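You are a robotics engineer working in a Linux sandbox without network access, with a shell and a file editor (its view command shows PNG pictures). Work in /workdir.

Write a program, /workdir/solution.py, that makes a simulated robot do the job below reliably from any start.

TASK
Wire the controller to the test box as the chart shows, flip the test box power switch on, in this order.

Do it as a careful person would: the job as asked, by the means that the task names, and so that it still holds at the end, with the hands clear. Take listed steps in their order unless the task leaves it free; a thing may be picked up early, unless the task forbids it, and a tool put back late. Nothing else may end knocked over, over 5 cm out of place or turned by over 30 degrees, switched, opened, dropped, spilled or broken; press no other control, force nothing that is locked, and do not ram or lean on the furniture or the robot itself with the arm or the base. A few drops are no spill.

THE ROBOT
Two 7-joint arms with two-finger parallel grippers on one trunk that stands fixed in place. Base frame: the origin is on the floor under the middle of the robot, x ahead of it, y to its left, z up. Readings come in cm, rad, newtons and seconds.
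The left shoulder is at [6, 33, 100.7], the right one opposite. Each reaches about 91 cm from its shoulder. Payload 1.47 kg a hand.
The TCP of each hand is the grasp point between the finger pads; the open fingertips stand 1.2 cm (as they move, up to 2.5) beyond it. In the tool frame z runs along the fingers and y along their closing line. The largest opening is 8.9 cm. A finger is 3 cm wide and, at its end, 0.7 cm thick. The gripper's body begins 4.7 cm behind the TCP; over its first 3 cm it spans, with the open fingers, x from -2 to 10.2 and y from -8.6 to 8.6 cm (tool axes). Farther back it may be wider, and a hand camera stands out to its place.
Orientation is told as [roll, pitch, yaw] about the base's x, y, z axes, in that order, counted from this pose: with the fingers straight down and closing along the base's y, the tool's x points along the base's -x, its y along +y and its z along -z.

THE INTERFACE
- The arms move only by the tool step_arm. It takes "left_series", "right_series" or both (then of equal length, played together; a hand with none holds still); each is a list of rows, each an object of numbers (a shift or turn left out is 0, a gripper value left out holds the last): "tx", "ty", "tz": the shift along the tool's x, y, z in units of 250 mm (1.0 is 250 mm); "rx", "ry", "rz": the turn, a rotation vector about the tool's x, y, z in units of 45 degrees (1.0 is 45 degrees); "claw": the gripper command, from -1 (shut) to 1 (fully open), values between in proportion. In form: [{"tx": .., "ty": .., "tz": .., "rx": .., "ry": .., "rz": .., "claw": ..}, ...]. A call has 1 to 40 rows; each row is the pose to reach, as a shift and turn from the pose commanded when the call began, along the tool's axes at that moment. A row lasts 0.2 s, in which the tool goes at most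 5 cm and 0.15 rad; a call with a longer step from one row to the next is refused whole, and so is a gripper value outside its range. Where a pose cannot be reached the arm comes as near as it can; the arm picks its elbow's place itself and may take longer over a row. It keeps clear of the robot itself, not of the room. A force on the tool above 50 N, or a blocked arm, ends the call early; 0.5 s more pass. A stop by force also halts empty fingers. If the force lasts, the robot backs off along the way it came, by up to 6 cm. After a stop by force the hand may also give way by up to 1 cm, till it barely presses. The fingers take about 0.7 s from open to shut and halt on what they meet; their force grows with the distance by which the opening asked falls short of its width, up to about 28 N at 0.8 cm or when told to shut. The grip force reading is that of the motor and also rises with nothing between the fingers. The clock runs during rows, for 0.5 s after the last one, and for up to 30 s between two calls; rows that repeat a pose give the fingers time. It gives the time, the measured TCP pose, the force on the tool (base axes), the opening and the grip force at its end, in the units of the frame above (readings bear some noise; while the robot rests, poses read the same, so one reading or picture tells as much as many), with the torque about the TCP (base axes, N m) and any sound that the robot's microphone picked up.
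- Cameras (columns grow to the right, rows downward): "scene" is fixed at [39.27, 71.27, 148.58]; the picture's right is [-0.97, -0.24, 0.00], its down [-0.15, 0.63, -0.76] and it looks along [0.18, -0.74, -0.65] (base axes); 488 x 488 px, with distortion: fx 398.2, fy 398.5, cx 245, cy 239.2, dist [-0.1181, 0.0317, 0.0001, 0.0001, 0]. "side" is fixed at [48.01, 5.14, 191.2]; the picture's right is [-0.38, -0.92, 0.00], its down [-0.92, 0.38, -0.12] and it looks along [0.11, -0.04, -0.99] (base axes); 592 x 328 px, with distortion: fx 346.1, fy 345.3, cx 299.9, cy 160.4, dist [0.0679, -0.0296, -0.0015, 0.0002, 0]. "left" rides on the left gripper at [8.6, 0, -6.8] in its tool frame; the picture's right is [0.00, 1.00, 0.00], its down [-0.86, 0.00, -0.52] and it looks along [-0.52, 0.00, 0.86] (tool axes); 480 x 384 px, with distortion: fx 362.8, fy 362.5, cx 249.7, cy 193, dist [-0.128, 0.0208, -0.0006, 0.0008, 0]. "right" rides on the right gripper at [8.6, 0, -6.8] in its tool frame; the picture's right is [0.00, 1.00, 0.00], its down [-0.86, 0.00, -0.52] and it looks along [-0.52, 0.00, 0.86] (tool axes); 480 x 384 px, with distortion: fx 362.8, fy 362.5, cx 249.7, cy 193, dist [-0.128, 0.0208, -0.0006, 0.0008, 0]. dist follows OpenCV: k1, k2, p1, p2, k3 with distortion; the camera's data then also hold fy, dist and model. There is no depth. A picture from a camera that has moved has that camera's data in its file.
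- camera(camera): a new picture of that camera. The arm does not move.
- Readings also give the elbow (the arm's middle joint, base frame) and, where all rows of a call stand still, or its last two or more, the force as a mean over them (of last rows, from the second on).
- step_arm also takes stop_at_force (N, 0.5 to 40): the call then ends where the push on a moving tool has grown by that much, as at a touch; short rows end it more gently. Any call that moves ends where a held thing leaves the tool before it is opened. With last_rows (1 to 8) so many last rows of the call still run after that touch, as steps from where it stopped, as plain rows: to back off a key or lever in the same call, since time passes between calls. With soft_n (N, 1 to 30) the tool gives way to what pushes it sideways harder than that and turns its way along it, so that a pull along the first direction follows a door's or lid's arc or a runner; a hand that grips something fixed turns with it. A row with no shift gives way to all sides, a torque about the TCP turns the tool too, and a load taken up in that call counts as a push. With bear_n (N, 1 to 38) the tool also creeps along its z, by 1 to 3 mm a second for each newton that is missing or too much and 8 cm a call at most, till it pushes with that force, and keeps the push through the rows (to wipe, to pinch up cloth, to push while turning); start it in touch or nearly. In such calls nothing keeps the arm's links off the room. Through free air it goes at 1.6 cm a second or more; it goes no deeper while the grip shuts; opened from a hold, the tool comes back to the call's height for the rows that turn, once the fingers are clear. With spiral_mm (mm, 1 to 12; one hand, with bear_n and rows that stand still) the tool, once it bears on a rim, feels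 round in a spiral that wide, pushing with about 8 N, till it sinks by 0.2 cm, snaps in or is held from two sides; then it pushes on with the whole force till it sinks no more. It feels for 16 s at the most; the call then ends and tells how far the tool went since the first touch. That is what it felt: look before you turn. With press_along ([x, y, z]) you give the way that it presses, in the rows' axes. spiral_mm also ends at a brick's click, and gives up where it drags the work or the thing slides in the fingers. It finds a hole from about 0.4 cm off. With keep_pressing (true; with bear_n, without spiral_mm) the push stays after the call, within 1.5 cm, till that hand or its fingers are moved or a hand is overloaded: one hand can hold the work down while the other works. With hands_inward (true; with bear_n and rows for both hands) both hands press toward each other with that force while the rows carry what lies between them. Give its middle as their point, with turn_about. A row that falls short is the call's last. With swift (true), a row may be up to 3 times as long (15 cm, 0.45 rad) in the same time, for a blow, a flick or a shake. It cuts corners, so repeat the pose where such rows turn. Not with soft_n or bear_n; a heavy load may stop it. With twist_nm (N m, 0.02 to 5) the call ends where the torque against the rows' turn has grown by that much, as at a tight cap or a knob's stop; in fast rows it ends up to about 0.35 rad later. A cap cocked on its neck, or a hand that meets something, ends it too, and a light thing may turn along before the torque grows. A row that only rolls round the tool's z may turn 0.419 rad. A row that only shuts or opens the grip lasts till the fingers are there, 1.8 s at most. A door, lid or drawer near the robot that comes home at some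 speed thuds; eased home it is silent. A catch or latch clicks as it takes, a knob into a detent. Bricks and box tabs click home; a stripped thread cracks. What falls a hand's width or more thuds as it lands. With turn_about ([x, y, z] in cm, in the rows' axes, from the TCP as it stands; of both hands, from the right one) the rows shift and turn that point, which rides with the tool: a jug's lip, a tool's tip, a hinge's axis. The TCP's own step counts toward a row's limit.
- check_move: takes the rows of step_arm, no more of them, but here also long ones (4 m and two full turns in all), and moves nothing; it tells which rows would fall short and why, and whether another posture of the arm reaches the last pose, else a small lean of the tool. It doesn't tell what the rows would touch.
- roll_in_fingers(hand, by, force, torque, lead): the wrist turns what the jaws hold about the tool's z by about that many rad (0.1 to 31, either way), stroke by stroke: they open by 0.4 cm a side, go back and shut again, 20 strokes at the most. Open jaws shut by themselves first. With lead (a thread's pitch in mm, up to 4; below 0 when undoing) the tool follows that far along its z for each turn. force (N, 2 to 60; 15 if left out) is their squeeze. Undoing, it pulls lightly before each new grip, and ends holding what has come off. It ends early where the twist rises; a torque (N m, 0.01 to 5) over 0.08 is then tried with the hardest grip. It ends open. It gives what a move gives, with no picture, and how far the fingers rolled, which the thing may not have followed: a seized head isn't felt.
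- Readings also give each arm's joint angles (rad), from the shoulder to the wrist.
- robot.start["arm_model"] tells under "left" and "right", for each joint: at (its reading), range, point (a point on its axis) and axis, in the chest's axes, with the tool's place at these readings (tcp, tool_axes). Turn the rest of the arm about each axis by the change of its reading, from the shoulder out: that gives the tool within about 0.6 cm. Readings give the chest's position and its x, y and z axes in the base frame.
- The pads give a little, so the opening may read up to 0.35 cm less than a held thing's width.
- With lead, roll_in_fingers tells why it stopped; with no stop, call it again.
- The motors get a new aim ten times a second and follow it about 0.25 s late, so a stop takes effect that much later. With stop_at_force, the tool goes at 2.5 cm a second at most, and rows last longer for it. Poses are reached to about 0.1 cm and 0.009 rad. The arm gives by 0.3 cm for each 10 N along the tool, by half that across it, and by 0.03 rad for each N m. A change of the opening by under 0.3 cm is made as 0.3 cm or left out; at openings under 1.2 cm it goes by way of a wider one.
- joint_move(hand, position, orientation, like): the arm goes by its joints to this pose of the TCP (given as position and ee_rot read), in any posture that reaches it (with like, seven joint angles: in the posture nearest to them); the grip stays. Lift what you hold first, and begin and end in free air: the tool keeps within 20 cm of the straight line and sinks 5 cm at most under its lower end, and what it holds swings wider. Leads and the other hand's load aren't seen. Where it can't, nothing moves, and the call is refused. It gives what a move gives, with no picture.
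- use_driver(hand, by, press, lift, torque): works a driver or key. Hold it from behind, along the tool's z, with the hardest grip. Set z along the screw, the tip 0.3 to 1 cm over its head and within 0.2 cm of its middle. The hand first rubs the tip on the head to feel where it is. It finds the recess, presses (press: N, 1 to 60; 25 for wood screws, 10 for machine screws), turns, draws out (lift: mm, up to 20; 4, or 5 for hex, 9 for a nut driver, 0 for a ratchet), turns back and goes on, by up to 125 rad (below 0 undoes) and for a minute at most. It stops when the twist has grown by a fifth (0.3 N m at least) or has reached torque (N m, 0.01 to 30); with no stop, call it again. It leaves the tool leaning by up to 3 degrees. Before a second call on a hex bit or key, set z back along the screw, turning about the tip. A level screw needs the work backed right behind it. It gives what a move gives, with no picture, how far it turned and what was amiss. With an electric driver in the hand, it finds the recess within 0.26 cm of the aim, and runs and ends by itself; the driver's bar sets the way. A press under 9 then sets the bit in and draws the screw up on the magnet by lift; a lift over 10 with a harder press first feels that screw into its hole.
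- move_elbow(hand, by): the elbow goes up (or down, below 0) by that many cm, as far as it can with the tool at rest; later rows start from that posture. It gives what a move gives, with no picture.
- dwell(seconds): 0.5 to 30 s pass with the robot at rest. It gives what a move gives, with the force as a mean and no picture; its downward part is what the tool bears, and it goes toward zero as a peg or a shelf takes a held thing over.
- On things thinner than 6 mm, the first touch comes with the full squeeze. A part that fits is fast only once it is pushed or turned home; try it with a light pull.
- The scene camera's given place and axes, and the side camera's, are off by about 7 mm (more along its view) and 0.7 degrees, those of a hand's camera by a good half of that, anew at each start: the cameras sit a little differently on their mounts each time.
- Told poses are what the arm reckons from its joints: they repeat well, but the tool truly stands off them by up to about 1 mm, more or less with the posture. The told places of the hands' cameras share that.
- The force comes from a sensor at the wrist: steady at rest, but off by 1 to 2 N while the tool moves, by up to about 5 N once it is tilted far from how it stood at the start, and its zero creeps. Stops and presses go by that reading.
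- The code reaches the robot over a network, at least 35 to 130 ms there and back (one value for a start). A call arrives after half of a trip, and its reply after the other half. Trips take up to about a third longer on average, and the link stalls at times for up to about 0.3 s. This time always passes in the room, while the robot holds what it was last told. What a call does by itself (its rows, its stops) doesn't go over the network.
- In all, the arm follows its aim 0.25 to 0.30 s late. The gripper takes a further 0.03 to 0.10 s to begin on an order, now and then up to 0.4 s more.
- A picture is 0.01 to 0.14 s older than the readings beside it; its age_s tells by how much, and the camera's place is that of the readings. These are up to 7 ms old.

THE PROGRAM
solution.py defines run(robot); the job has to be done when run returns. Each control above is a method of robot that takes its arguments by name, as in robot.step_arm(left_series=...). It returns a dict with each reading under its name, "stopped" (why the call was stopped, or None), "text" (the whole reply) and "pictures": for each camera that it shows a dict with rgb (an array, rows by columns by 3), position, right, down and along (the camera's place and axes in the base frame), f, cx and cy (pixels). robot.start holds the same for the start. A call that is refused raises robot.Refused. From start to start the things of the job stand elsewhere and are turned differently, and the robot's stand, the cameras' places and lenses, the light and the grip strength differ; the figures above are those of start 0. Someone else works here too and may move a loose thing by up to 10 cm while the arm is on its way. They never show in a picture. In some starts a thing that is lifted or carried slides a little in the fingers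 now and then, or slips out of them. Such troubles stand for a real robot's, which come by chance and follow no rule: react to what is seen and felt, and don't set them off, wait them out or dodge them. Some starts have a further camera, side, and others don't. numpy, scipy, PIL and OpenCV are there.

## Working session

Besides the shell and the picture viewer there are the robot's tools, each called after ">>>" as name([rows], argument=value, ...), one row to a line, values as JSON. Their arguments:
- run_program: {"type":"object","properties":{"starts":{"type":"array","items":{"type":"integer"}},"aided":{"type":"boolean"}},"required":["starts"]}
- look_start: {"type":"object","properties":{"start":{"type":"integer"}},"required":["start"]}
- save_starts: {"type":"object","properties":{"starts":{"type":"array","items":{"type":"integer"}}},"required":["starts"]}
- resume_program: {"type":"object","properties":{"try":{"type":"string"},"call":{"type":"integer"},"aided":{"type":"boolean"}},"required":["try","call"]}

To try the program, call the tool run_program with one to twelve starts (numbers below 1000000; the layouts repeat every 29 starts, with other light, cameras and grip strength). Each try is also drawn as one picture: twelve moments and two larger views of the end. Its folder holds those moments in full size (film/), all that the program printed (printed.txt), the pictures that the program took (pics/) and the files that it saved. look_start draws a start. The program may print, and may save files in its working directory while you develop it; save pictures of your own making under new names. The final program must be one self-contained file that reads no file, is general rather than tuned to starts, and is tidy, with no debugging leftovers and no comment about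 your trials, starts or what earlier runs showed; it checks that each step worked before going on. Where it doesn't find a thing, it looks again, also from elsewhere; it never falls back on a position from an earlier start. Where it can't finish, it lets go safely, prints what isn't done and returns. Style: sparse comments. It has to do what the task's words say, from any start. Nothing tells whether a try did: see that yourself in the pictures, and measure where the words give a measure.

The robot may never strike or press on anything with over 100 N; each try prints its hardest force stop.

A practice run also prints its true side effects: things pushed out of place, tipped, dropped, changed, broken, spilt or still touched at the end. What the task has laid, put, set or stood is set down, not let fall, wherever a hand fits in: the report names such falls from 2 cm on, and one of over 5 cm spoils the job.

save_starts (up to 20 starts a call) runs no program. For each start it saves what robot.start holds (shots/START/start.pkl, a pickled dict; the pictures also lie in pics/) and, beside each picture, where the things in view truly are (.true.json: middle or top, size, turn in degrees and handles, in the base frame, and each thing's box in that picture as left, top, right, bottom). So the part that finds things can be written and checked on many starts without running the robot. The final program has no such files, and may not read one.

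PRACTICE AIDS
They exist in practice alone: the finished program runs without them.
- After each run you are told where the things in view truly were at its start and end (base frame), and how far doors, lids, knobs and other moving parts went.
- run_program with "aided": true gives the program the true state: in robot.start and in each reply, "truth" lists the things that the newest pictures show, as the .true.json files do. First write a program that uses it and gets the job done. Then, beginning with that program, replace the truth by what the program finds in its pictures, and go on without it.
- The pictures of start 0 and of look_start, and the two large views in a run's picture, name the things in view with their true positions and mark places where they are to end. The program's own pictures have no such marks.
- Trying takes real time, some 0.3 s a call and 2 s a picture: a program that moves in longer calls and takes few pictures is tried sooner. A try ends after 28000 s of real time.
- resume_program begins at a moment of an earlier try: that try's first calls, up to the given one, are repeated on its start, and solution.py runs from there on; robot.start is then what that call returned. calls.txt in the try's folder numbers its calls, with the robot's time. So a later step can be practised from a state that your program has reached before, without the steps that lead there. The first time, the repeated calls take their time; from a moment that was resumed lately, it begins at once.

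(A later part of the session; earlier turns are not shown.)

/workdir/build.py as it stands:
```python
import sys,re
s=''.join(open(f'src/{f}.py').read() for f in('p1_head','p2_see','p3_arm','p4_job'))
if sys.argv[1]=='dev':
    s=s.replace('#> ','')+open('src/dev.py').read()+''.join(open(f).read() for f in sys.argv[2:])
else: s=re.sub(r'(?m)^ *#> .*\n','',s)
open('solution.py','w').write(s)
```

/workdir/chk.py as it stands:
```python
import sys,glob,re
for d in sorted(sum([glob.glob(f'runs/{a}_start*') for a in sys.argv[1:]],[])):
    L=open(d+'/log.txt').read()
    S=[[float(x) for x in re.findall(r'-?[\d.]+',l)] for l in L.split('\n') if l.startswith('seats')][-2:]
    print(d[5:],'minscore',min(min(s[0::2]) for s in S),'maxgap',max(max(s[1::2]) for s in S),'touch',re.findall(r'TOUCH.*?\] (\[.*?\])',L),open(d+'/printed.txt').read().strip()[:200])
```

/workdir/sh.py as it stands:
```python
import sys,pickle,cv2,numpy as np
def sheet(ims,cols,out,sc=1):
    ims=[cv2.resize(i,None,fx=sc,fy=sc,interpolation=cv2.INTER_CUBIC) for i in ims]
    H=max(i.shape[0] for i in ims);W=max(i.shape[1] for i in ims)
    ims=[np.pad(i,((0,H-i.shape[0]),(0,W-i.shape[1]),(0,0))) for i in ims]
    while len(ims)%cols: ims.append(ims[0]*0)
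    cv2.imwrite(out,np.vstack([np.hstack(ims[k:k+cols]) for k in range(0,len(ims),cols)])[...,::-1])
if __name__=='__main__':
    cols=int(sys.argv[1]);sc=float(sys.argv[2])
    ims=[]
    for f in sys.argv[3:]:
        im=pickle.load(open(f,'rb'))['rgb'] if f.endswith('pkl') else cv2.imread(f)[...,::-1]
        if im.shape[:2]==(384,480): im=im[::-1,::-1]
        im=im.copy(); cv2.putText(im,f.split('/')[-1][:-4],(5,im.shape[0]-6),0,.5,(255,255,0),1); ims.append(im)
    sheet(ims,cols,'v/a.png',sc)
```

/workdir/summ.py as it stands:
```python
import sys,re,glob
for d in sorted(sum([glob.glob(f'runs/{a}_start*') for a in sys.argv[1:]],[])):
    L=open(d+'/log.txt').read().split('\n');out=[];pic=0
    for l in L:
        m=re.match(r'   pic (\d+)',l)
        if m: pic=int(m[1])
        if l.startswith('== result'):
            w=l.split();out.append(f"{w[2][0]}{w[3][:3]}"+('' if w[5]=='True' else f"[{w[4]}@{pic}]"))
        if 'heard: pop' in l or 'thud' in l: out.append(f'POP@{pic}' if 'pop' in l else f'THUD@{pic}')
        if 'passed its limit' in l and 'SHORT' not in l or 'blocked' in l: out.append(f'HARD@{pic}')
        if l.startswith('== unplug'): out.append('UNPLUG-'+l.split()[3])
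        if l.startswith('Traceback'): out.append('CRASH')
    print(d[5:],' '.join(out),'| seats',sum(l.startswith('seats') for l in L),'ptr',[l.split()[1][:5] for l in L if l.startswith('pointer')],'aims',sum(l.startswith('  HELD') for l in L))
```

>>> run_program(starts=[98,84,66,37,73], aided=true)

```text
start 98: the program ran to its end; ended at 144 s after 80 calls; force stops 0; side effects: none; picture: runs/024_start98/film.png
truly, at the start (base frame, cm): blue lead middle [33.2, -12.5, 74.3]; blue plug middle [34.0, 18.5, 74.6], turned 179.0 degrees; blue plug middle [32.4, -43.6, 74.6], turned 178.0 degrees; red lead middle [36.4, 2.7, 74.3]; red plug middle [33.5, 33.6, 74.6], turned -175.0 degrees; red plug middle [39.3, -28.3, 74.6], turned -175.0 degrees; yellow lead middle [54.6, -17.9, 74.3]; yellow plug middle [54.9, 13.2, 74.6], turned 176.0 degrees; yellow plug middle [57.0, -48.9, 74.6], turned -176.0 degrees; black lead middle [50.3, -8.1, 74.3]; black plug middle [46.2, 22.7, 74.6], turned -172.0 degrees; black plug middle [54.4, -39.0, 74.6], turned -172.0 degrees; green lead middle [52.6, 0.4, 74.3]; green plug middle [53.0, 31.5, 74.6], turned 179.0 degrees; green plug middle [52.1, -30.7, 74.7], turned 176.0 degrees; test box power switch middle [61.5, -16.0, 84.2], turned to 0.0 degrees (shut 0.0, open 90.0)
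truly, at the end (base frame, cm): blue lead middle [33.2, -12.5, 74.3]; blue plug middle [34.0, 18.5, 74.6], turned 179.0 degrees; blue plug middle [32.4, -43.6, 74.6], turned 178.0 degrees; red lead middle [36.4, 2.7, 74.3]; red plug middle [33.5, 33.6, 74.6], turned -175.0 degrees; red plug middle [39.3, -28.3, 74.6], turned -175.0 degrees; yellow lead middle [54.6, -17.9, 74.3]; yellow plug middle [54.9, 13.2, 74.6], turned 176.0 degrees; yellow plug middle [57.0, -48.9, 74.6], turned -176.0 degrees; black lead middle [50.3, -8.1, 74.3]; black plug middle [46.2, 22.7, 74.6], turned -172.0 degrees; black plug middle [54.4, -39.0, 74.6], turned -172.0 degrees; green lead middle [52.6, 0.4, 74.3]; green plug middle [53.0, 31.5, 74.6], turned 179.0 degrees; green plug middle [52.1, -30.7, 74.7], turned 176.0 degrees; test box power switch middle [61.5, -16.0, 84.2], turned to 0.0 degrees (shut 0.0, open 90.0)
truly, parts that move: test box power switch turns from 0 (shut) to 90 (open) degrees: 0 at the start, 0 to 0 on the way, 0 at the end

start 84: the program ran to its end; ended at 141 s after 80 calls; force stops 0; side effects: none; picture: runs/024_start84/film.png
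truly, at the start (base frame, cm): blue lead middle [46.4, -11.2, 74.3]; blue plug middle [43.9, 19.8, 74.6], turned -175.0 degrees; blue plug middle [48.9, -42.2, 74.6], turned -175.0 degrees; red lead middle [53.8, 15.2, 74.4]; red plug middle [53.5, 46.3, 74.6], turned -179.0 degrees; red plug middle [57.0, -15.4, 74.7], turned -163.0 degrees; yellow lead middle [53.3, -5.4, 74.3]; yellow plug middle [49.8, 25.4, 74.6], turned -169.0 degrees; yellow plug middle [54.4, -36.5, 74.6], turned -179.0 degrees; black lead middle [58.5, 5.7, 74.3]; black plug middle [54.7, 36.5, 74.6], turned -172.0 degrees; black plug middle [64.2, -24.5, 74.7], turned -160.0 degrees; green lead middle [62.3, -7.2, 74.3]; green plug middle [62.7, 23.7, 74.6], turned 180.0 degrees; green plug middle [62.4, -37.9, 74.6], turned -175.0 degrees; test box power switch middle [71.5, -11.0, 84.2], turned to 0.0 degrees (shut 0.0, open 90.0)
truly, at the end (base frame, cm): blue lead middle [46.4, -11.2, 74.3]; blue plug middle [43.9, 19.8, 74.6], turned -175.0 degrees; blue plug middle [48.9, -42.2, 74.6], turned -175.0 degrees; red lead middle [53.8, 15.2, 74.4]; red plug middle [53.5, 46.3, 74.6], turned -179.0 degrees; red plug middle [57.0, -15.4, 74.7], turned -163.0 degrees; yellow lead middle [53.3, -5.4, 74.3]; yellow plug middle [49.8, 25.4, 74.6], turned -169.0 degrees; yellow plug middle [54.4, -36.5, 74.6], turned -179.0 degrees; black lead middle [58.5, 5.7, 74.3]; black plug middle [54.7, 36.5, 74.6], turned -172.0 degrees; black plug middle [64.2, -24.5, 74.7], turned -160.0 degrees; green lead middle [62.3, -7.2, 74.3]; green plug middle [62.7, 23.7, 74.6], turned 180.0 degrees; green plug middle [62.4, -37.9, 74.6], turned -175.0 degrees; test box power switch middle [71.5, -11.0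, 84.2], turned to 0.0 degrees (shut 0.0, open 90.0)
truly, parts that move: test box power switch turns from 0 (shut) to 90 (open) degrees: 0 at the start, 0 to 0 on the way, 0 at the end

start 66: the program ran to its end; ended at 138 s after 80 calls; force stops 0; side effects: none; picture: runs/024_start66/film.png
truly, at the start (base frame, cm): blue lead middle [47.6, -14.5, 74.3]; blue plug middle [46.1, 16.6, 74.6], turned -177.0 degrees; blue plug middle [49.1, -45.6, 74.6], turned -177.0 degrees; red lead middle [60.9, -15.4, 74.3]; red plug middle [58.2, 15.1, 74.6], turned -169.0 degrees; red plug middle [63.9, -46.0, 74.6], turned -172.0 degrees; yellow lead middle [54.7, -12.5, 74.3]; yellow plug middle [52.7, 18.6, 74.6], turned -176.0 degrees; yellow plug middle [56.8, -43.5, 74.6], turned -176.0 degrees; black lead middle [58.2, -3.0, 74.3]; black plug middle [54.5, 27.7, 74.6], turned -172.0 degrees; black plug middle [63.4, -33.3, 74.7], turned -164.0 degrees; green lead middle [62.7, 1.7, 74.3]; green plug middle [66.3, 32.5, 74.6], turned 172.0 degrees; green plug middle [59.0, -29.0, 74.7], turned 173.0 degrees; test box power switch middle [71.5, -16.0, 84.2], turned to 0.0 degrees (shut 0.0, open 90.0)
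truly, at the end (base frame, cm): blue lead middle [47.6, -14.5, 74.3]; blue plug middle [46.1, 16.6, 74.6], turned -177.0 degrees; blue plug middle [49.1, -45.6, 74.6], turned -177.0 degrees; red lead middle [60.9, -15.4, 74.3]; red plug middle [58.2, 15.1, 74.6], turned -169.0 degrees; red plug middle [63.9, -46.0, 74.6], turned -172.0 degrees; yellow lead middle [54.7, -12.5, 74.3]; yellow plug middle [52.7, 18.6, 74.6], turned -176.0 degrees; yellow plug middle [56.8, -43.5, 74.6], turned -176.0 degrees; black lead middle [58.2, -3.0, 74.3]; black plug middle [54.5, 27.7, 74.6], turned -172.0 degrees; black plug middle [63.4, -33.3, 74.7], turned -164.0 degrees; green lead middle [62.7, 1.7, 74.3]; green plug middle [66.3, 32.5, 74.6], turned 172.0 degrees; green plug middle [59.0, -29.0, 74.7], turned 173.0 degrees; test box power switch middle [71.5, -16.0, 84.2], turned to 0.0 degrees (shut 0.0, open 90.0)
truly, parts that move: test box power switch turns from 0 (shut) to 90 (open) degrees: 0 at the start, 0 to 0 on the way, 0 at the end

start 37: the program ran to its end; ended at 144 s after 80 calls; force stops 0; side effects: none; picture: runs/024_start37/film.png
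truly, at the start (base frame, cm): blue lead middle [47.6, -14.5, 74.3]; blue plug middle [46.1, 16.6, 74.6], turned -177.0 degrees; blue plug middle [49.1, -45.6, 74.6], turned -177.0 degrees; red lead middle [60.9, -15.4, 74.3]; red plug middle [58.2, 15.1, 74.6], turned -169.0 degrees; red plug middle [63.9, -46.0, 74.6], turned -172.0 degrees; yellow lead middle [54.7, -12.5, 74.3]; yellow plug middle [52.7, 18.6, 74.6], turned -176.0 degrees; yellow plug middle [56.8, -43.5, 74.6], turned -176.0 degrees; black lead middle [58.2, -3.0, 74.3]; black plug middle [54.5, 27.7, 74.6], turned -172.0 degrees; black plug middle [63.4, -33.3, 74.7], turned -164.0 degrees; green lead middle [62.7, 1.7, 74.3]; green plug middle [66.3, 32.5, 74.6], turned 172.0 degrees; green plug middle [59.0, -29.0, 74.7], turned 173.0 degrees; test box power switch middle [71.5, -16.0, 84.2], turned to 0.0 degrees (shut 0.0, open 90.0)
truly, at the end (base frame, cm): blue lead middle [47.6, -14.5, 74.3]; blue plug middle [46.1, 16.6, 74.6], turned -177.0 degrees; blue plug middle [49.1, -45.6, 74.6], turned -177.0 degrees; red lead middle [60.9, -15.4, 74.3]; red plug middle [58.2, 15.1, 74.6], turned -169.0 degrees; red plug middle [63.9, -46.0, 74.6], turned -172.0 degrees; yellow lead middle [54.7, -12.5, 74.3]; yellow plug middle [52.7, 18.6, 74.6], turned -176.0 degrees; yellow plug middle [56.8, -43.5, 74.6], turned -176.0 degrees; black lead middle [58.2, -3.0, 74.3]; black plug middle [54.5, 27.7, 74.6], turned -172.0 degrees; black plug middle [63.4, -33.3, 74.7], turned -164.0 degrees; green lead middle [62.7, 1.7, 74.3]; green plug middle [66.3, 32.5, 74.6], turned 172.0 degrees; green plug middle [59.0, -29.0, 74.7], turned 173.0 degrees; test box power switch middle [71.5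, -16.0, 84.2], turned to 0.0 degrees (shut 0.0, open 90.0)
truly, parts that move: test box power switch turns from 0 (shut) to 90 (open) degrees: 0 at the start, 0 to 0 on the way, 0 at the end

start 73: the program ran to its end; ended at 142 s after 80 calls; force stops 0; side effects: none; picture: runs/024_start73/film.png
truly, at the start (base frame, cm): blue lead middle [47.2, -7.3, 74.3]; blue plug middle [44.8, 23.6, 74.6], turned -176.0 degrees; blue plug middle [49.7, -38.3, 74.6], turned -175.0 degrees; red lead middle [46.6, 12.1, 74.8]; red plug middle [48.6, 42.5, 74.6], turned 17.0 degrees; red plug middle [49.8, -17.9, 74.6], turned -10.0 degrees; yellow lead middle [46.3, 3.0, 74.7]; yellow plug middle [46.7, 33.3, 74.6], turned -2.0 degrees; yellow plug middle [50.6, -27.0, 74.6], turned 0.0 degrees; black lead middle [58.8, 11.2, 74.3]; black plug middle [59.6, 42.3, 74.6], turned 179.0 degrees; black plug middle [58.0, -19.9, 74.6], turned 179.0 degrees; green lead middle [64.3, 4.4, 74.3]; green plug middle [67.1, 35.4, 74.6], turned 172.0 degrees; green plug middle [61.9, -26.7, 74.6], turned 176.0 degrees; test box power switch middle [71.5, -11.0, 84.2], turned to 0.0 degrees (shut 0.0, open 90.0)
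truly, at the end (base frame, cm): blue lead middle [47.2, -7.3, 74.3]; blue plug middle [44.8, 23.6, 74.6], turned -176.0 degrees; blue plug middle [49.7, -38.3, 74.6], turned -175.0 degrees; red lead middle [46.6, 12.1, 74.8]; red plug middle [48.6, 42.5, 74.6], turned 17.0 degrees; red plug middle [49.8, -17.9, 74.6], turned -10.0 degrees; yellow lead middle [46.3, 3.0, 74.7]; yellow plug middle [46.7, 33.3, 74.6], turned -2.0 degrees; yellow plug middle [50.6, -27.0, 74.6], turned 0.0 degrees; black lead middle [58.8, 11.2, 74.3]; black plug middle [59.6, 42.3, 74.6], turned 179.0 degrees; black plug middle [58.0, -19.9, 74.6], turned 179.0 degrees; green lead middle [64.3, 4.4, 74.3]; green plug middle [67.1, 35.4, 74.6], turned 172.0 degrees; green plug middle [61.9, -26.7, 74.6], turned 176.0 degrees; test box power switch middle [71.5, -11.0, 84.2], turned to 0.0 degrees (shut 0.0, open 90.0)
truly, parts that move: test box power switch turns from 0 (shut) to 90 (open) degrees: 0 at the start, 0 to 0 on the way, 0 at the end
```

```bash
cd /workdir; for d in runs/024_start*; do echo $d; grep -h "^BOX\|^TOUCH\|SHORT.*None\|Traceback" $d/log.txt | cut -c1-260; done
```

```text
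runs/024_start37
BOX left [65.89 10.15 78.33] 0.14 err [-0.11  0.15 -0.17] mount [-0.04  0.22 -0.63] [-0.33  0.34  0.24] joints [ 0.22  0.52 -0.44 -1.47 -2.63  4.53  0.63] [5, 5, 4, 5, 5, 4, 5, 5, 5, 5] 0.2 0.2 0.4 0.2 0.2 0.4 0.2 0.4 0.2 0.4
BOX right [ 66.01 -20.04  78.48] -0.16 err [ 0.01 -0.04 -0.02] mount [-0.06 -0.15 -0.09] [-0.28 -0.14  0.24] joints [ 0.    0.34  0.17 -0.74  0.04  0.12  0.88] [5, 5, 4, 5, 5, 5, 5, 5, 5, 5] 0.2 0.3 0.1 0.2 0.3 0.1 0.2 0.1 0.1 0.1
TOUCH left [48.87 22.11 73.83] [0.19 0.18] [74.03 74.01]
TOUCH right [ 51.98 -29.    73.98] [0.05 0.04] [74.03 74.02]
runs/024_start66
BOX left [66.01  9.88 78.4 ] -0.11 err [ 0.01 -0.12 -0.1 ] mount [-0.09  0.37 -0.16] [-0.01  0.32  0.01] joints [ 0.15 -0.11  0.31  0.18  0.23 -1.93 -0.08] [4, 4, 5, 4, 4, 5, 5, 5, 4, 5] 0.4 0.3 0.2 0.2 0.4 0.1 0.5 0.2 0.3 0.3
BOX right [ 65.96 -20.03  78.48] 0.37 err [-0.04 -0.03 -0.02] mount [0.02 0.3  0.23] [-0.26  0.33  0.21] joints [ 0.32  4.58  2.45 -1.51 -2.33  2.52  0.55] [5, 5, 5, 5, 5, 5, 5, 5, 5, 5] 0.3 0.5 0.4 0.3 1.0 0.2 0.3 0.3 0.3 0.2
TOUCH left [49.03 21.91 73.9 ] [0.16 0.14] [74.06 74.04]
TOUCH right [ 52.02 -29.12  73.98] [ 0.02 -0.  ] [74.   73.98]
runs/024_start73
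BOX left [66.07 14.87 78.43] -0.05 err [ 0.07 -0.13 -0.07] mount [-0.18 -0.09  0.14] [-0.09 -0.3   0.45] joints [ 0.01  0.41  0.42  0.91 -0.55 -0.46 -0.84] [5, 5, 5, 5, 4, 5, 5, 5, 4, 5] 0.2 0.1 0.2 0.2 0.2 0.1 0.2 0.1 0.2 0.1
BOX right [ 65.99 -15.17  78.51] -0.05 err [-0.01 -0.17  0.01] mount [-0.24  0.22 -0.19] [-0.    0.38  0.14] joints [-0.11 -0.15 -0.13  0.98  1.05  0.78 -0.12] [5, 5, 5, 5, 5, 4, 5, 5, 5, 5] 0.2 0.3 0.3 0.3 0.2 0.1 0.3 0.2 0.2 0.2
TOUCH left [55.07 23.88 73.93] [0.09 0.06] [74.02 73.99]
TOUCH right [ 54.99 -25.16  74.01] [-0.01 -0.01] [74. 74.]
runs/024_start84
BOX left [65.89 15.06 78.33] 0.02 err [-0.11  0.06 -0.17] mount [0.13 0.12 0.78] [-0.12  0.34  0.32] joints [ 0.04 -0.52  0.41 -0.01  0.08  0.07  0.23] [5, 4, 4, 5, 5, 4, 5, 5, 5, 5] 0.3 0.2 0.3 0.4 0.2 0.3 0.3 0.2 0.2 0.3
BOX right [ 65.84 -14.64  78.46] 0.31 err [-0.16  0.36 -0.04] mount [0.14 0.04 0.13] [ 0.03 -0.12 -0.25] joints [-0.06 -4.01  7.87  3.13 -0.98 -2.17 -0.76] [5, 5, 5, 5, 5, 5, 5, 5, 5, 5] 0.3 0.2 0.2 0.2 0.3 0.2 0.5 0.2 0.3 0.3
TOUCH left [49.88 33.06 73.83] [0.17 0.21] [74.   74.04]
TOUCH right [ 50.89 -23.72  73.96] [0.07 0.07] [74.03 74.03]
runs/024_start98
BOX left [56.03 10.13 78.36] -0.04 err [ 0.03  0.13 -0.14] mount [-0.03  0.02 -1.02] [-0.09 -0.05  0.13] joints [ 0.01  0.27 -0.6  -0.36 -0.21  0.37 -0.49] [5, 5, 4, 5, 5, 4, 5, 5, 5, 5] 0.2 0.2 0.2 0.1 0.3 0.2 0.3 0.1 0.1 0.1
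BOX right [ 56.03 -19.91  78.46] 0.2 err [ 0.03  0.09 -0.04] mount [-0.2   0.16 -0.28] [-0.15 -0.04  0.14] joints [ 0.62 -5.81  1.45  5.85 -5.68 -7.69  0.57] [5, 5, 4, 5, 5, 4, 5, 5, 5, 5] 0.1 0.2 0.2 0.1 0.4 0.2 0.2 0.4 0.2 0.4
TOUCH left [43.04 19.14 73.86] [0.16 0.16] [74.02 74.02]
TOUCH right [ 46.06 -28.95  73.96] [0.06 0.05] [74.02 74.01]
```

```bash
cd /workdir && python3 build.py dev && python3 -m pyflakes solution.py 2>/dev/null | head
```

```text
(no output)
```

>>> run_program(starts=[88,98,84,66,100,101,102,103,104,105,106,107], aided=true)

```text
start 88: the program ran to its end; ended at 660 s after 328 calls; force stops 0; side effects: none; picture: runs/025_start88/film.png
truly, at the start (base frame, cm): blue lead middle [44.5, -2.5, 74.3]; blue plug middle [43.8, 28.6, 74.6], turned -179.0 degrees; blue plug middle [45.3, -33.6, 74.6], turned -179.0 degrees; red lead middle [60.6, 5.6, 74.3]; red plug middle [58.5, 36.6, 74.6], turned -176.0 degrees; red plug middle [63.6, -25.3, 74.6], turned -172.0 degrees; yellow lead middle [58.7, -15.9, 74.3]; yellow plug middle [52.3, 14.5, 74.6], turned -168.0 degrees; yellow plug middle [65.1, -46.3, 74.6], turned -168.0 degrees; black lead middle [57.9, -3.6, 74.3]; black plug middle [57.1, 27.1, 74.6], turned 178.0 degrees; black plug middle [57.0, -34.1, 74.6], turned -177.0 degrees; green lead middle [62.2, -5.1, 74.3]; green plug middle [61.9, 26.0, 74.6], turned -180.0 degrees; green plug middle [62.4, -36.2, 75.0], turned -180.0 degrees; test box power switch middle [71.5, -16.0, 84.2], turned to 0.0 degrees (shut 0.0, open 90.0)
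truly, at the end (base frame, cm): blue lead middle [49.3, -8.0, 75.8]; blue plug middle [64.8, 1.6, 78.5], turned 90.0 degrees; blue plug middle [64.8, -20.0, 78.5], turned -90.0 degrees; red lead middle [54.6, -1.7, 75.7]; red plug middle [64.8, 18.4, 78.5], turned 90.0 degrees; red plug middle [64.8, -24.2, 78.5], turned -90.0 degrees; yellow lead middle [58.4, -8.1, 75.5]; yellow plug middle [64.8, 10.0, 78.5], turned 90.0 degrees; yellow plug middle [64.8, -11.6, 78.5], turned -90.0 degrees; black lead middle [54.9, -6.4, 75.5]; black plug middle [64.8, 14.2, 78.5], turned 90.0 degrees; black plug middle [64.8, -28.4, 78.5], turned -90.0 degrees; green lead middle [53.9, -7.4, 76.4]; green plug middle [64.8, 5.8, 78.5], turned 90.0 degrees; green plug middle [64.8, -15.8, 78.5], turned -90.0 degrees; test box power switch middle [71.5, -16.0, 84.2], turned to 90.0 degrees (shut 0.0, open 90.0)
truly, parts that move: test box power switch turns from 0 (shut) to 90 (open) degrees: 0 at the start, 0 to 90 on the way, 90 at the end

start 98: the program ran to its end; ended at 694 s after 338 calls; force stops 0; side effects: none; picture: runs/025_start98/film.png
truly, at the start (base frame, cm): blue lead middle [33.2, -12.5, 74.3]; blue plug middle [34.0, 18.5, 74.6], turned 179.0 degrees; blue plug middle [32.4, -43.6, 74.6], turned 178.0 degrees; red lead middle [36.4, 2.7, 74.3]; red plug middle [33.5, 33.6, 74.6], turned -175.0 degrees; red plug middle [39.3, -28.3, 74.6], turned -175.0 degrees; yellow lead middle [54.6, -17.9, 74.3]; yellow plug middle [54.9, 13.2, 74.6], turned 176.0 degrees; yellow plug middle [57.0, -48.9, 74.6], turned -176.0 degrees; black lead middle [50.3, -8.1, 74.3]; black plug middle [46.2, 22.7, 74.6], turned -172.0 degrees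; black plug middle [54.4, -39.0, 74.6], turned -172.0 degrees; green lead middle [52.6, 0.4, 74.3]; green plug middle [53.0, 31.5, 74.6], turned 179.0 degrees; green plug middle [52.1, -30.7, 74.7], turned 176.0 degrees; test box power switch middle [61.5, -16.0, 84.2], turned to 0.0 degrees (shut 0.0, open 90.0)
truly, at the end (base frame, cm): blue lead middle [39.3, -8.4, 75.5]; blue plug middle [54.8, 1.6, 78.5], turned 90.0 degrees; blue plug middle [54.8, -20.0, 78.5], turned -90.0 degrees; red lead middle [43.0, -2.0, 75.8]; red plug middle [54.8, 18.4, 78.5], turned 90.0 degrees; red plug middle [54.8, -24.2, 78.5], turned -90.0 degrees; yellow lead middle [44.6, -6.7, 75.8]; yellow plug middle [54.8, 10.0, 78.5], turned 90.0 degrees; yellow plug middle [54.8, -11.6, 78.5], turned -90.0 degrees; black lead middle [45.4, -7.5, 75.4]; black plug middle [54.8, 14.2, 78.5], turned 90.0 degrees; black plug middle [54.8, -28.4, 78.5], turned -90.0 degrees; green lead middle [43.7, -5.0, 75.8]; green plug middle [54.8, 5.8, 78.5], turned 90.0 degrees; green plug middle [54.8, -15.8, 78.5], turned -90.0 degrees; test box power switch middle [61.5, -16.0, 84.2], turned to 90.0 degrees (shut 0.0, open 90.0)
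truly, parts that move: test box power switch turns from 0 (shut) to 90 (open) degrees: 0 at the start, 0 to 90 on the way, 90 at the end

start 84: the program ran to its end; ended at 745 s after 389 calls; force stops 0; side effects: none; picture: runs/025_start84/film.png
truly, at the start (base frame, cm): blue lead middle [46.4, -11.2, 74.3]; blue plug middle [43.9, 19.8, 74.6], turned -175.0 degrees; blue plug middle [48.9, -42.2, 74.6], turned -175.0 degrees; red lead middle [53.8, 15.2, 74.4]; red plug middle [53.5, 46.3, 74.6], turned -179.0 degrees; red plug middle [57.0, -15.4, 74.7], turned -163.0 degrees; yellow lead middle [53.3, -5.4, 74.3]; yellow plug middle [49.8, 25.4, 74.6], turned -169.0 degrees; yellow plug middle [54.4, -36.5, 74.6], turned -179.0 degrees; black lead middle [58.5, 5.7, 74.3]; black plug middle [54.7, 36.5, 74.6], turned -172.0 degrees; black plug middle [64.2, -24.5, 74.7], turned -160.0 degrees; green lead middle [62.3, -7.2, 74.3]; green plug middle [62.7, 23.7, 74.6], turned 180.0 degrees; green plug middle [62.4, -37.9, 74.6], turned -175.0 degrees; test box power switch middle [71.5, -11.0, 84.2], turned to 0.0 degrees (shut 0.0, open 90.0)
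truly, at the end (base frame, cm): blue lead middle [49.4, -2.6, 75.8]; blue plug middle [64.8, 6.6, 78.5], turned 90.0 degrees; blue plug middle [64.8, -15.0, 78.5], turned -90.0 degrees; red lead middle [52.9, 2.6, 75.6]; red plug middle [64.8, 23.4, 78.5], turned 90.0 degrees; red plug middle [64.8, -19.2, 78.5], turned -90.0 degrees; yellow lead middle [49.7, 1.8, 75.9]; yellow plug middle [64.8, 15.0, 78.5], turned 90.0 degrees; yellow plug middle [64.8, -6.6, 78.5], turned -90.0 degrees; black lead middle [55.3, -3.6, 75.5]; black plug middle [64.8, 19.2, 78.5], turned 90.0 degrees; black plug middle [64.8, -23.4, 78.5], turned -90.0 degrees; green lead middle [53.6, 0.2, 76.1]; green plug middle [64.8, 10.8, 78.5], turned -90.0 degrees; green plug middle [64.8, -10.8, 78.5], turned -90.0 degrees; test box power switch middle [71.5, -11.0, 84.2], turned to 90.0 degrees (shut 0.0, open 90.0)
truly, parts that move: test box power switch turns from 0 (shut) to 90 (open) degrees: 0 at the start, 0 to 90 on the way, 90 at the end

start 66: the program ran to its end; ended at 780 s after 404 calls; force stops 0; side effects: none; picture: runs/025_start66/film.png
truly, at the start (base frame, cm): blue lead middle [47.6, -14.5, 74.3]; blue plug middle [46.1, 16.6, 74.6], turned -177.0 degrees; blue plug middle [49.1, -45.6, 74.6], turned -177.0 degrees; red lead middle [60.9, -15.4, 74.3]; red plug middle [58.2, 15.1, 74.6], turned -169.0 degrees; red plug middle [63.9, -46.0, 74.6], turned -172.0 degrees; yellow lead middle [54.7, -12.5, 74.3]; yellow plug middle [52.7, 18.6, 74.6], turned -176.0 degrees; yellow plug middle [56.8, -43.5, 74.6], turned -176.0 degrees; black lead middle [58.2, -3.0, 74.3]; black plug middle [54.5, 27.7, 74.6], turned -172.0 degrees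; black plug middle [63.4, -33.3, 74.7], turned -164.0 degrees; green lead middle [62.7, 1.7, 74.3]; green plug middle [66.3, 32.5, 74.6], turned 172.0 degrees; green plug middle [59.0, -29.0, 74.7], turned 173.0 degrees; test box power switch middle [71.5, -16.0, 84.2], turned to 0.0 degrees (shut 0.0, open 90.0)
truly, at the end (base frame, cm): blue lead middle [49.6, -5.9, 75.8]; blue plug middle [64.8, 1.6, 78.5], turned 90.0 degrees; red lead middle [53.7, -4.6, 75.8]; red plug middle [64.8, 18.4, 78.5], turned 90.0 degrees; red plug middle [64.8, -24.2, 78.5], turned -90.0 degrees; yellow lead middle [52.6, -6.7, 75.6]; yellow plug middle [64.8, 10.0, 78.5], turned 90.0 degrees; yellow plug middle [64.8, -11.6, 78.5], turned -90.0 degrees; black lead middle [53.2, -8.0, 75.5]; black plug middle [64.8, 14.2, 78.5], turned 90.0 degrees; black plug middle [64.8, -28.4, 78.5], turned -90.0 degrees; green lead middle [57.9, -2.7, 75.6]; green plug middle [64.8, 5.8, 78.5], turned 90.0 degrees; green plug middle [64.8, -15.8, 78.5], turned 90.0 degrees; test box power switch middle [71.5, -16.0, 84.2], turned to 90.0 degrees (shut 0.0, open 90.0)
truly, parts that move: test box power switch turns from 0 (shut) to 90 (open) degrees: 0 at the start, 0 to 90 on the way, 90 at the end

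start 100: the program ran to its end; ended at 704 s after 336 calls; force stops 0; side effects: none; picture: runs/025_start100/film.png
truly, at the start (base frame, cm): blue lead middle [39.9, 0.8, 74.3]; blue plug middle [39.0, 31.9, 74.6], turned -178.0 degrees; blue plug middle [40.8, -30.2, 74.6], turned -178.0 degrees; red lead middle [51.7, 16.5, 74.4]; red plug middle [47.6, 47.4, 74.6], turned -170.0 degrees; red plug middle [58.1, -13.7, 74.6], turned -167.0 degrees; yellow lead middle [43.3, 12.0, 74.3]; yellow plug middle [39.8, 42.9, 74.6], turned -174.0 degrees; yellow plug middle [46.8, -18.9, 74.6], turned -174.0 degrees; black lead middle [47.7, 10.6, 74.3]; black plug middle [43.4, 41.4, 74.6], turned -172.0 degrees; black plug middle [52.1, -20.2, 74.6], turned -172.0 degrees; green lead middle [54.4, 5.2, 74.5]; green plug middle [52.4, 34.7, 74.6], turned -160.0 degrees; green plug middle [55.6, -24.2, 74.6], turned -156.0 degrees; test box power switch middle [66.5, -6.0, 84.2], turned to 0.0 degrees (shut 0.0, open 90.0)
truly, at the end (base frame, cm): blue lead middle [44.4, 0.2, 75.6]; blue plug middle [59.8, 11.6, 78.5], turned 90.0 degrees; blue plug middle [59.8, -10.0, 78.5], turned -90.0 degrees; red lead middle [48.0, 7.3, 76.5]; red plug middle [59.8, 28.4, 78.5], turned 90.0 degrees; red plug middle [59.8, -14.2, 78.5], turned -90.0 degrees; yellow lead middle [44.4, 9.9, 75.6]; yellow plug middle [59.8, 20.0, 78.5], turned 90.0 degrees; yellow plug middle [59.8, -1.6, 78.5], turned -90.0 degrees; black lead middle [48.3, 4.1, 75.6]; black plug middle [59.8, 24.2, 78.5], turned 90.0 degrees; black plug middle [59.8, -18.4, 78.5], turned -90.0 degrees; green lead middle [50.4, 1.0, 76.1]; green plug middle [59.8, 15.8, 78.5],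 turned 90.0 degrees; green plug middle [59.8, -5.8, 78.5], turned -130.0 degrees; test box power switch middle [66.5, -6.0, 84.2], turned to 90.0 degrees (shut 0.0, open 90.0)
truly, parts that move: test box power switch turns from 0 (shut) to 90 (open) degrees: 0 at the start, 0 to 90 on the way, 90 at the end

start 101: the program ran to its end; ended at 665 s after 324 calls; force stops 0; side effects: none; picture: runs/025_start101/film.png
truly, at the start (base frame, cm): blue lead middle [43.8, 1.7, 74.3]; blue plug middle [43.5, 32.8, 74.6], turned -180.0 degrees; blue plug middle [44.0, -29.4, 74.6], turned -180.0 degrees; red lead middle [48.3, -0.6, 74.3]; red plug middle [47.2, 30.2, 74.6], turned -179.0 degrees; red plug middle [48.7, -31.3, 74.6], turned -178.0 degrees; yellow lead middle [50.5, 9.6, 74.3]; yellow plug middle [53.5, 40.3, 74.6], turned 174.0 degrees; yellow plug middle [46.9, -20.9, 74.6], turned -179.0 degrees; black lead middle [53.9, -5.3, 74.3]; black plug middle [54.8, 25.8, 74.6], turned 178.0 degrees; black plug middle [53.0, -36.3, 74.6], turned 178.0 degrees; green lead middle [63.3, -6.9, 74.3]; green plug middle [63.4, 24.2, 74.6], turned 180.0 degrees; green plug middle [63.1, -38.0, 74.6], turned 180.0 degrees; test box power switch middle [71.5, -11.0, 84.2], turned to 0.0 degrees (shut 0.0, open 90.0)
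truly, at the end (base frame, cm): blue lead middle [49.3, -2.1, 75.9]; blue plug middle [64.8, 6.6, 78.5], turned 90.0 degrees; blue plug middle [64.8, -15.0, 78.5], turned -90.0 degrees; red lead middle [53.9, 1.6, 76.3]; red plug middle [64.8, 23.4, 78.5], turned 90.0 degrees; red plug middle [64.8, -19.2, 78.5], turned -90.0 degrees; yellow lead middle [49.6, 2.9, 75.8]; yellow plug middle [64.8, 15.0, 78.5], turned 90.0 degrees; yellow plug middle [64.8, -6.6, 78.5], turned -90.0 degrees; black lead middle [53.9, -1.7, 76.1]; black plug middle [64.8, 19.2, 78.5], turned 90.0 degrees; black plug middle [64.8, -23.4, 78.5], turned -90.0 degrees; green lead middle [57.1, 1.3, 75.9]; green plug middle [64.8, 10.8, 78.5], turned 89.0 degrees; green plug middle [64.8, -10.8, 78.5], turned -169.0 degrees; test box power switch middle [71.5, -11.0, 84.2], turned to 90.0 degrees (shut 0.0, open 90.0)
truly, parts that move: test box power switch turns from 0 (shut) to 90 (open) degrees: 0 at the start, 0 to 90 on the way, 90 at the end

start 102: the program ran to its end; ended at 733 s after 369 calls; force stops 0; side effects: none; picture: runs/025_start102/film.png
truly, at the start (base frame, cm): blue lead middle [47.2, -7.3, 74.3]; blue plug middle [44.8, 23.6, 74.6], turned -176.0 degrees; blue plug middle [49.7, -38.3, 74.6], turned -175.0 degrees; red lead middle [46.6, 12.1, 74.8]; red plug middle [48.6, 42.5, 74.6], turned 17.0 degrees; red plug middle [49.8, -17.9, 74.6], turned -10.0 degrees; yellow lead middle [46.3, 3.0, 74.7]; yellow plug middle [46.7, 33.3, 74.6], turned -2.0 degrees; yellow plug middle [50.6, -27.0, 74.6], turned 0.0 degrees; black lead middle [58.8, 11.2, 74.3]; black plug middle [59.6, 42.3, 74.6], turned 179.0 degrees; black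 plug middle [58.0, -19.9, 74.6], turned 179.0 degrees; green lead middle [64.3, 4.4, 74.3]; green plug middle [67.1, 35.4, 74.6], turned 172.0 degrees; green plug middle [61.9, -26.7, 74.6], turned 176.0 degrees; test box power switch middle [71.5, -11.0, 84.2], turned to 0.0 degrees (shut 0.0, open 90.0)
truly, at the end (base frame, cm): blue lead middle [49.8, -2.4, 75.6]; blue plug middle [64.8, 6.6, 78.5], turned 90.0 degrees; blue plug middle [64.8, -15.0, 78.5], turned -90.0 degrees; red lead middle [52.8, 3.1, 76.0]; red plug middle [64.8, 23.4, 78.5], turned 47.0 degrees; red plug middle [64.8, -19.2, 78.5], turned -67.0 degrees; yellow lead middle [50.5, 3.5, 75.7]; yellow plug middle [64.8, 15.0, 78.5], turned -90.0 degrees; yellow plug middle [64.8, -6.6, 78.5], turned 90.0 degrees; black lead middle [53.4, -0.5, 75.7]; black plug middle [64.8, 19.2, 78.5], turned 90.0 degrees; black plug middle [64.8, -23.4, 78.5], turned -90.0 degrees; green lead middle [52.7, 1.9, 76.0]; green plug middle [64.8, 10.8, 78.5], turned 90.0 degrees; green plug middle [64.8, -10.8, 78.5], turned -90.0 degrees; test box power switch middle [71.5, -11.0, 84.2], turned to 90.0 degrees (shut 0.0, open 90.0)
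truly, parts that move: test box power switch turns from 0 (shut) to 90 (open) degrees: 0 at the start, 0 to 90 on the way, 90 at the end

start 103: the program ran to its end; ended at 662 s after 315 calls; force stops 0; side effects: none; picture: runs/025_start103/film.png
truly, at the start (base frame, cm): blue lead middle [57.8, -6.3, 74.5]; blue plug middle [57.3, 23.8, 74.6], turned 173.0 degrees; blue plug middle [58.3, -36.3, 74.6], turned 176.0 degrees; red lead middle [52.4, -2.6, 74.3]; red plug middle [53.0, 28.5, 74.6], turned 179.0 degrees; red plug middle [51.7, -33.7, 74.6], turned 179.0 degrees; yellow lead middle [56.1, 4.0, 74.3]; yellow plug middle [56.6, 35.1, 74.6], turned 179.0 degrees; yellow plug middle [55.7, -27.1, 74.6], turned 179.0 degrees; black lead middle [58.9, 1.6, 74.8]; black plug middle [59.2, 30.9, 74.6], turned 16.0 degrees; black plug middle [60.4, -27.4, 74.6], turned -19.0 degrees; green lead middle [65.4, 9.6, 74.3]; green plug middle [62.4, 40.5, 74.6], turned -175.0 degrees; green plug middle [68.4, -21.4, 74.6], turned -175.0 degrees; test box power switch middle [76.5, -6.0, 84.2], turned to 0.0 degrees (shut 0.0, open 90.0)
truly, at the end (base frame, cm): blue lead middle [57.2, -0.7, 76.4]; blue plug middle [69.8, 11.6, 78.5], turned 89.0 degrees; blue plug middle [69.8, -10.0, 78.5], turned -90.0 degrees; red lead middle [58.4, 5.3, 76.6]; red plug middle [69.8, 28.4, 78.5], turned 90.0 degrees; red plug middle [69.8, -14.2, 78.5], turned -90.0 degrees; yellow lead middle [56.3, 5.3, 75.9]; yellow plug middle [69.8, 20.0, 78.5], turned 90.0 degrees; yellow plug middle [69.8, -1.6, 78.5], turned -90.0 degrees; black lead middle [58.5, 4.4, 75.8]; black plug middle [69.8, 24.2, 78.5], turned -90.0 degrees; black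 plug middle [69.8, -18.4, 78.5], turned 90.0 degrees; green lead middle [59.5, 2.4, 76.4]; green plug middle [69.8, 15.8, 78.5], turned 90.0 degrees; green plug middle [69.8, -5.8, 78.5], turned -90.0 degrees; test box power switch middle [76.5, -6.0, 84.2], turned to 90.0 degrees (shut 0.0, open 90.0)
truly, parts that move: test box power switch turns from 0 (shut) to 90 (open) degrees: 0 at the start, 0 to 90 on the way, 90 at the end

start 104: the program ran to its end; ended at 674 s after 345 calls; force stops 0; side effects: none; picture: runs/025_start104/film.png
truly, at the start (base frame, cm): blue lead middle [51.7, 4.9, 74.3]; blue plug middle [48.6, 35.9, 74.6], turned -176.0 degrees; blue plug middle [54.7, -26.0, 74.6], turned -174.0 degrees; red lead middle [48.4, -2.6, 74.3]; red plug middle [53.0, 28.0, 74.7], turned 159.0 degrees; red plug middle [46.6, -33.6, 74.6], turned 176.0 degrees; yellow lead middle [55.5, -14.2, 74.3]; yellow plug middle [54.1, 16.8, 74.6], turned -177.0 degrees; yellow plug middle [56.7, -45.1, 74.6], turned -178.0 degrees; black lead middle [56.0, -4.6, 74.5]; black plug middle [56.3, 26.0, 74.6], turned 179.0 degrees; black plug middle [48.8, -34.0, 74.6], turned 154.0 degrees; green lead middle [62.4, -16.0, 74.3]; green plug middle [62.2, 15.1, 74.6], turned -180.0 degrees; green plug middle [62.6, -47.1, 74.6], turned -180.0 degrees; test box power switch middle [71.5, -16.0, 84.2], turned to 0.0 degrees (shut 0.0, open 90.0)
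truly, at the end (base frame, cm): blue lead middle [56.8, -2.2, 75.6]; blue plug middle [64.8, 1.6, 78.5], turned 90.0 degrees; blue plug middle [64.8, -20.0, 78.5], turned 90.0 degrees; red lead middle [53.9, -3.2, 75.8]; red plug middle [64.8, 18.4, 78.5], turned 90.0 degrees; red plug middle [64.8, -24.2, 78.5], turned -90.0 degrees; yellow lead middle [56.3, -7.9, 75.5]; yellow plug middle [64.8, 10.0, 78.5], turned -57.0 degrees; yellow plug middle [64.8, -11.6, 78.5], turned -90.0 degrees; black lead middle [59.1, -8.2, 76.1]; black plug middle [64.8, 14.2, 78.5], turned 90.0 degrees; black plug middle [64.8, -28.4, 78.5], turned -90.0 degrees; green lead middle [51.6, -8.8, 75.8]; green plug middle [64.8, 5.8, 78.5], turned 90.0 degrees; green plug middle [64.8, -15.8, 78.5], turned -90.0 degrees; test box power switch middle [71.5, -16.0, 84.2], turned to 90.0 degrees (shut 0.0, open 90.0)
truly, parts that move: test box power switch turns from 0 (shut) to 90 (open) degrees: 0 at the start, 0 to 90 on the way, 90 at the end

start 105: the program ran to its end; ended at 682 s after 348 calls; force stops 0; side effects: none; picture: runs/025_start105/film.png
truly, at the start (base frame, cm): blue lead middle [47.5, 5.7, 74.4]; blue plug middle [50.0, 36.8, 74.6], turned 178.0 degrees; blue plug middle [46.6, -25.3, 74.6], turned 178.0 degrees; red lead middle [52.9, -12.2, 74.3]; red plug middle [51.3, 18.7, 74.6], turned 176.0 degrees; red plug middle [56.5, -43.1, 74.6], turned -173.0 degrees; yellow lead middle [48.5, -4.0, 74.3]; yellow plug middle [45.4, 26.4, 74.6], turned 169.0 degrees; yellow plug middle [52.6, -34.7, 74.6], turned -173.0 degrees; black lead middle [57.0, 0.0, 74.3]; black plug middle [55.4, 31.0, 74.6], turned -177.0 degrees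; black plug middle [58.6, -31.1, 74.6], turned -177.0 degrees; green lead middle [64.2, -2.5, 74.3]; green plug middle [65.0, 28.6, 74.6], turned 179.0 degrees; green plug middle [63.4, -33.6, 74.6], turned 179.0 degrees; test box power switch middle [71.5, -16.0, 84.2], turned to 0.0 degrees (shut 0.0, open 90.0)
truly, at the end (base frame, cm): blue lead middle [49.9, -6.2, 75.8]; blue plug middle [64.8, 1.6, 78.5], turned 90.0 degrees; blue plug middle [64.8, -20.0, 78.5], turned -90.0 degrees; red lead middle [53.1, -3.8, 75.7]; red plug middle [64.8, 18.4, 78.5], turned 90.0 degrees; red plug middle [64.8, -24.2, 78.5], turned -90.0 degrees; yellow lead middle [50.4, -3.9, 75.9]; yellow plug middle [64.8, 10.0, 78.5], turned 90.0 degrees; yellow plug middle [64.8, -11.6, 78.5], turned -90.0 degrees; black lead middle [54.3, -5.7, 75.5]; black plug middle [64.8, 14.2, 78.5], turned 90.0 degrees; black plug middle [64.8, -28.4, 78.5], turned -90.0 degrees; green lead middle [51.5, -4.2, 76.0]; green plug middle [64.8, 5.8, 78.5], turned 90.0 degrees; green plug middle [64.8, -15.8, 78.5], turned -90.0 degrees; test box power switch middle [71.5, -16.0, 84.2], turned to 90.0 degrees (shut 0.0, open 90.0)
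truly, parts that move: test box power switch turns from 0 (shut) to 90 (open) degrees: 0 at the start, 0 to 90 on the way, 90 at the end

start 106: the program ran to its end; ended at 694 s after 340 calls; force stops 0; side effects: none; picture: runs/025_start106/film.png
truly, at the start (base frame, cm): blue lead middle [54.9, 9.2, 74.3]; blue plug middle [52.8, 40.1, 74.6], turned -175.0 degrees; blue plug middle [56.5, -21.7, 74.6], turned 179.0 degrees; red lead middle [52.3, -9.0, 74.3]; red plug middle [48.8, 21.8, 74.6], turned -173.0 degrees; red plug middle [56.2, -39.7, 74.6], turned -173.0 degrees; yellow lead middle [52.7, -5.2, 74.4]; yellow plug middle [50.5, 24.9, 74.6], turned -163.0 degrees; yellow plug middle [52.3, -35.2, 74.6], turned -165.0 degrees; black lead middle [63.5, -10.0, 74.3]; black plug middle [63.7, 21.1, 74.6], turned 180.0 degrees; black plug middle [63.2, -41.1, 74.6], turned 180.0 degrees; green lead middle [60.6, -0.8, 74.3]; green plug middle [60.2, 30.3, 74.6], turned -179.0 degrees; green plug middle [61.1, -31.9, 74.6], turned -179.0 degrees; test box power switch middle [71.5, -11.0, 84.2], turned to 0.0 degrees (shut 0.0, open 90.0)
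truly, at the end (base frame, cm): blue lead middle [53.5, 0.1, 76.3]; blue plug middle [64.8, 6.6, 78.5], turned 90.0 degrees; blue plug middle [64.8, -15.0, 78.5], turned -90.0 degrees; red lead middle [54.0, 0.1, 75.9]; red plug middle [64.8, 23.4, 78.5], turned 128.0 degrees; red plug middle [64.8, -19.2, 78.5], turned -90.0 degrees; yellow lead middle [52.3, 2.4, 76.0]; yellow plug middle [64.8, 15.0, 78.5], turned 86.0 degrees; yellow plug middle [64.8, -6.6, 78.5], turned -90.0 degrees; black lead middle [57.8, -4.3, 75.7]; black plug middle [64.8, 19.2, 78.5], turned 90.0 degrees; black plug middle [64.8, -23.4, 78.5], turned -90.0 degrees; green lead middle [58.4, -3.8, 76.2]; green plug middle [64.8, 10.8, 78.5], turned 90.0 degrees; green plug middle [64.8, -10.8, 78.5], turned -90.0 degrees; test box power switch middle [71.5, -11.0, 84.2], turned to 90.0 degrees (shut 0.0, open 90.0)
truly, parts that move: test box power switch turns from 0 (shut) to 90 (open) degrees: 0 at the start, 0 to 90 on the way, 90 at the end

start 107: the program ran to its end; ended at 640 s after 306 calls; force stops 0; side effects: none; picture: runs/025_start107/film.png
truly, at the start (base frame, cm): blue lead middle [41.1, 11.3, 74.5]; blue plug middle [46.1, 40.5, 74.6], turned -169.0 degrees; blue plug middle [38.1, -18.9, 74.6], turned 168.0 degrees; red lead middle [43.0, 8.1, 74.3]; red plug middle [42.8, 39.1, 74.6], turned 175.0 degrees; red plug middle [43.4, -23.0, 74.6], turned -179.0 degrees; yellow lead middle [46.8, -9.3, 74.3]; yellow plug middle [45.5, 21.8, 74.6], turned -178.0 degrees; yellow plug middle [48.1, -40.3, 74.6], turned -178.0 degrees; black lead middle [49.6, 2.8, 74.3]; black plug middle [49.1, 33.9, 74.6], turned -179.0 degrees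; black plug middle [50.1, -28.3, 74.6], turned -179.0 degrees; green lead middle [55.1, 2.0, 74.3]; green plug middle [53.7, 33.0, 74.6], turned -177.0 degrees; green plug middle [56.5, -29.1, 74.6], turned -177.0 degrees; test box power switch middle [66.5, -11.0, 84.2], turned to 0.0 degrees (shut 0.0, open 90.0)
truly, at the end (base frame, cm): blue lead middle [44.1, -3.2, 75.8]; blue plug middle [59.8, 6.6, 78.5], turned 90.0 degrees; blue plug middle [59.7, -15.0, 78.5], turned -90.0 degrees; red lead middle [47.7, 2.4, 75.9]; red plug middle [59.8, 23.4, 78.5], turned 90.0 degrees; red plug middle [59.8, -19.2, 78.5], turned -90.0 degrees; yellow lead middle [46.7, -1.5, 75.8]; yellow plug middle [59.8, 15.0, 78.5], turned -90.0 degrees; yellow plug middle [59.8, -6.6, 78.5], turned -90.0 degrees; black lead middle [48.6, -0.7, 75.7]; black plug middle [59.8, 19.2, 78.5], turned 90.0 degrees; black plug middle [59.8, -23.4, 78.5], turned -90.0 degrees; green lead middle [50.3, -3.5, 75.8]; green plug middle [59.8, 10.8, 78.5], turned 90.0 degrees; green plug middle [59.8, -10.8, 78.5], turned -90.0 degrees; test box power switch middle [66.5, -11.0, 84.2], turned to 90.0 degrees (shut 0.0, open 90.0)
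truly, parts that move: test box power switch turns from 0 (shut) to 90 (open) degrees: 0 at the start, 0 to 90 on the way, 90 at the end
```

```bash
cd /workdir; python3 summ.py 025; python3 chk.py 025; python3 sh.py 2 1 runs/025_start66/x_*inspect.pkl
```

```text
025_start100 lgre rgre[shift-plug@32] lyel rred[shift-pinch@41] lblu ryel lbla rblu lred rgre rred rbla | seats 2 ptr ['45', '-45'] aims 10
025_start101 lgre[shift-pinch@26] rgre[shift-pinch@30] lblu ryel lyel rblu lbla rred lred rbla lgre rgre | seats 2 ptr ['45', '-46'] aims 10
025_start102 lgre[shift-pinch@26] rgre[shift-pinch@30] lgre rbla lyel[None@43] ryel lblu rred lbla rblu lred[shift-drag@72] rgre lred lyel[shift-pinch@86] lyel | seats 2 ptr ['45', '-45'] aims 10
025_start103 lgre rgre[shift-pinch@31] lblu ryel lyel rblu lbla rbla lred[plug@64] rred lred rgre | seats 2 ptr ['45', '-45'] aims 10
025_start104 lgre[shift-pinch@26] rgre[shift-pinch@30] lblu ryel lyel rblu lbla rgre lgre rred[shift-pinch@69] lred rred rbla | seats 2 ptr ['45', '-46'] aims 10
025_start105 lgre[shift-pinch@26] rgre[shift-pinch@30] lblu ryel lyel rblu lred rred lbla[shift-pinch@64] rgre lgre rbla lbla | seats 2 ptr ['45', '-45'] aims 10
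025_start106 lbla[shift-pinch@26] rblu lblu ryel lgre rgre lbla rbla[shift-pinch@60] lyel[shift-drag@64] rred lyel rbla lred | seats 2 ptr ['45', '-45'] aims 10
025_start107 lblu rgre[shift-pinch@31] lgre ryel lyel rblu lbla rred lred rbla rgre | seats 2 ptr ['44', '-45'] aims 10
025_start66 lgre[shift-pinch@26] rgre[shift-plug@30] lred rred[shift-pinch@39] lblu rbla[shift-pinch@48] lgre ryel lyel[shift-pinch@63] rblu lyel rgre lbla rbla rred[shift-drag@93] rred | seats 2 ptr ['45', '-46'] aims 10
025_start84 lgre[shift-pinch@26] rred[shift-plug@30] lblu rgre[shift-pinch@39] lyel rbla[shift-pinch@48] lbla rblu lred rgre lgre rred ryel[shift-pinch@82] ryel rbla | seats 2 ptr ['45', '-46'] aims 10
025_start88 lblu rred[shift-pinch@31] lgre ryel lyel rblu lred rred lbla rgre[shift-pinch@70] rbla rgre | seats 2 ptr ['43', '-45'] aims 10
025_start98 lgre rgre[shift-pinch@31] lyel[shift-pinch@35] ryel[shift-pinch@39] lblu rblu lyel rred lbla ryel lred rgre rbla | seats 2 ptr ['44', '-44'] aims 10
025_start100 minscore 0.84 maxgap 0.07 touch ['[0.2 0.2]', '[0.06 0.04]'] 
025_start101 minscore 0.87 maxgap 0.05 touch ['[0.16 0.18]', '[0.1  0.11]'] 
025_start102 minscore 0.87 maxgap 0.04 touch ['[0.05 0.06]', '[0.06 0.07]'] 
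025_start103 minscore 0.87 maxgap 0.04 touch ['[0.18 0.18]', '[0.11 0.1 ]'] 
025_start104 minscore 0.9 maxgap 0.03 touch ['[0.14 0.13]', '[0.09 0.06]'] 
025_start105 minscore 0.82 maxgap 0.07 touch ['[0.18 0.18]', '[0.05 0.05]'] 
025_start106 minscore 0.89 maxgap 0.07 touch ['[0.13 0.13]', '[0.08 0.09]'] 
025_start107 minscore 0.9 maxgap 0.14 touch ['[0.21 0.2 ]', '[0.1  0.07]'] 
025_start66 minscore 0.88 maxgap 0.11 touch ['[0.13 0.13]', '[-0.04 -0.03]'] 
025_start84 minscore 0.91 maxgap 0.05 touch ['[0.17 0.16]', '[-0.    0.01]'] 
025_start88 minscore 0.87 maxgap 0.07 touch ['[0.14 0.14]', '[0.03 0.04]'] 
025_start98 minscore 0.92 maxgap 0.07 touch ['[0.14 0.16]', '[0.03 0.  ]'] 
```

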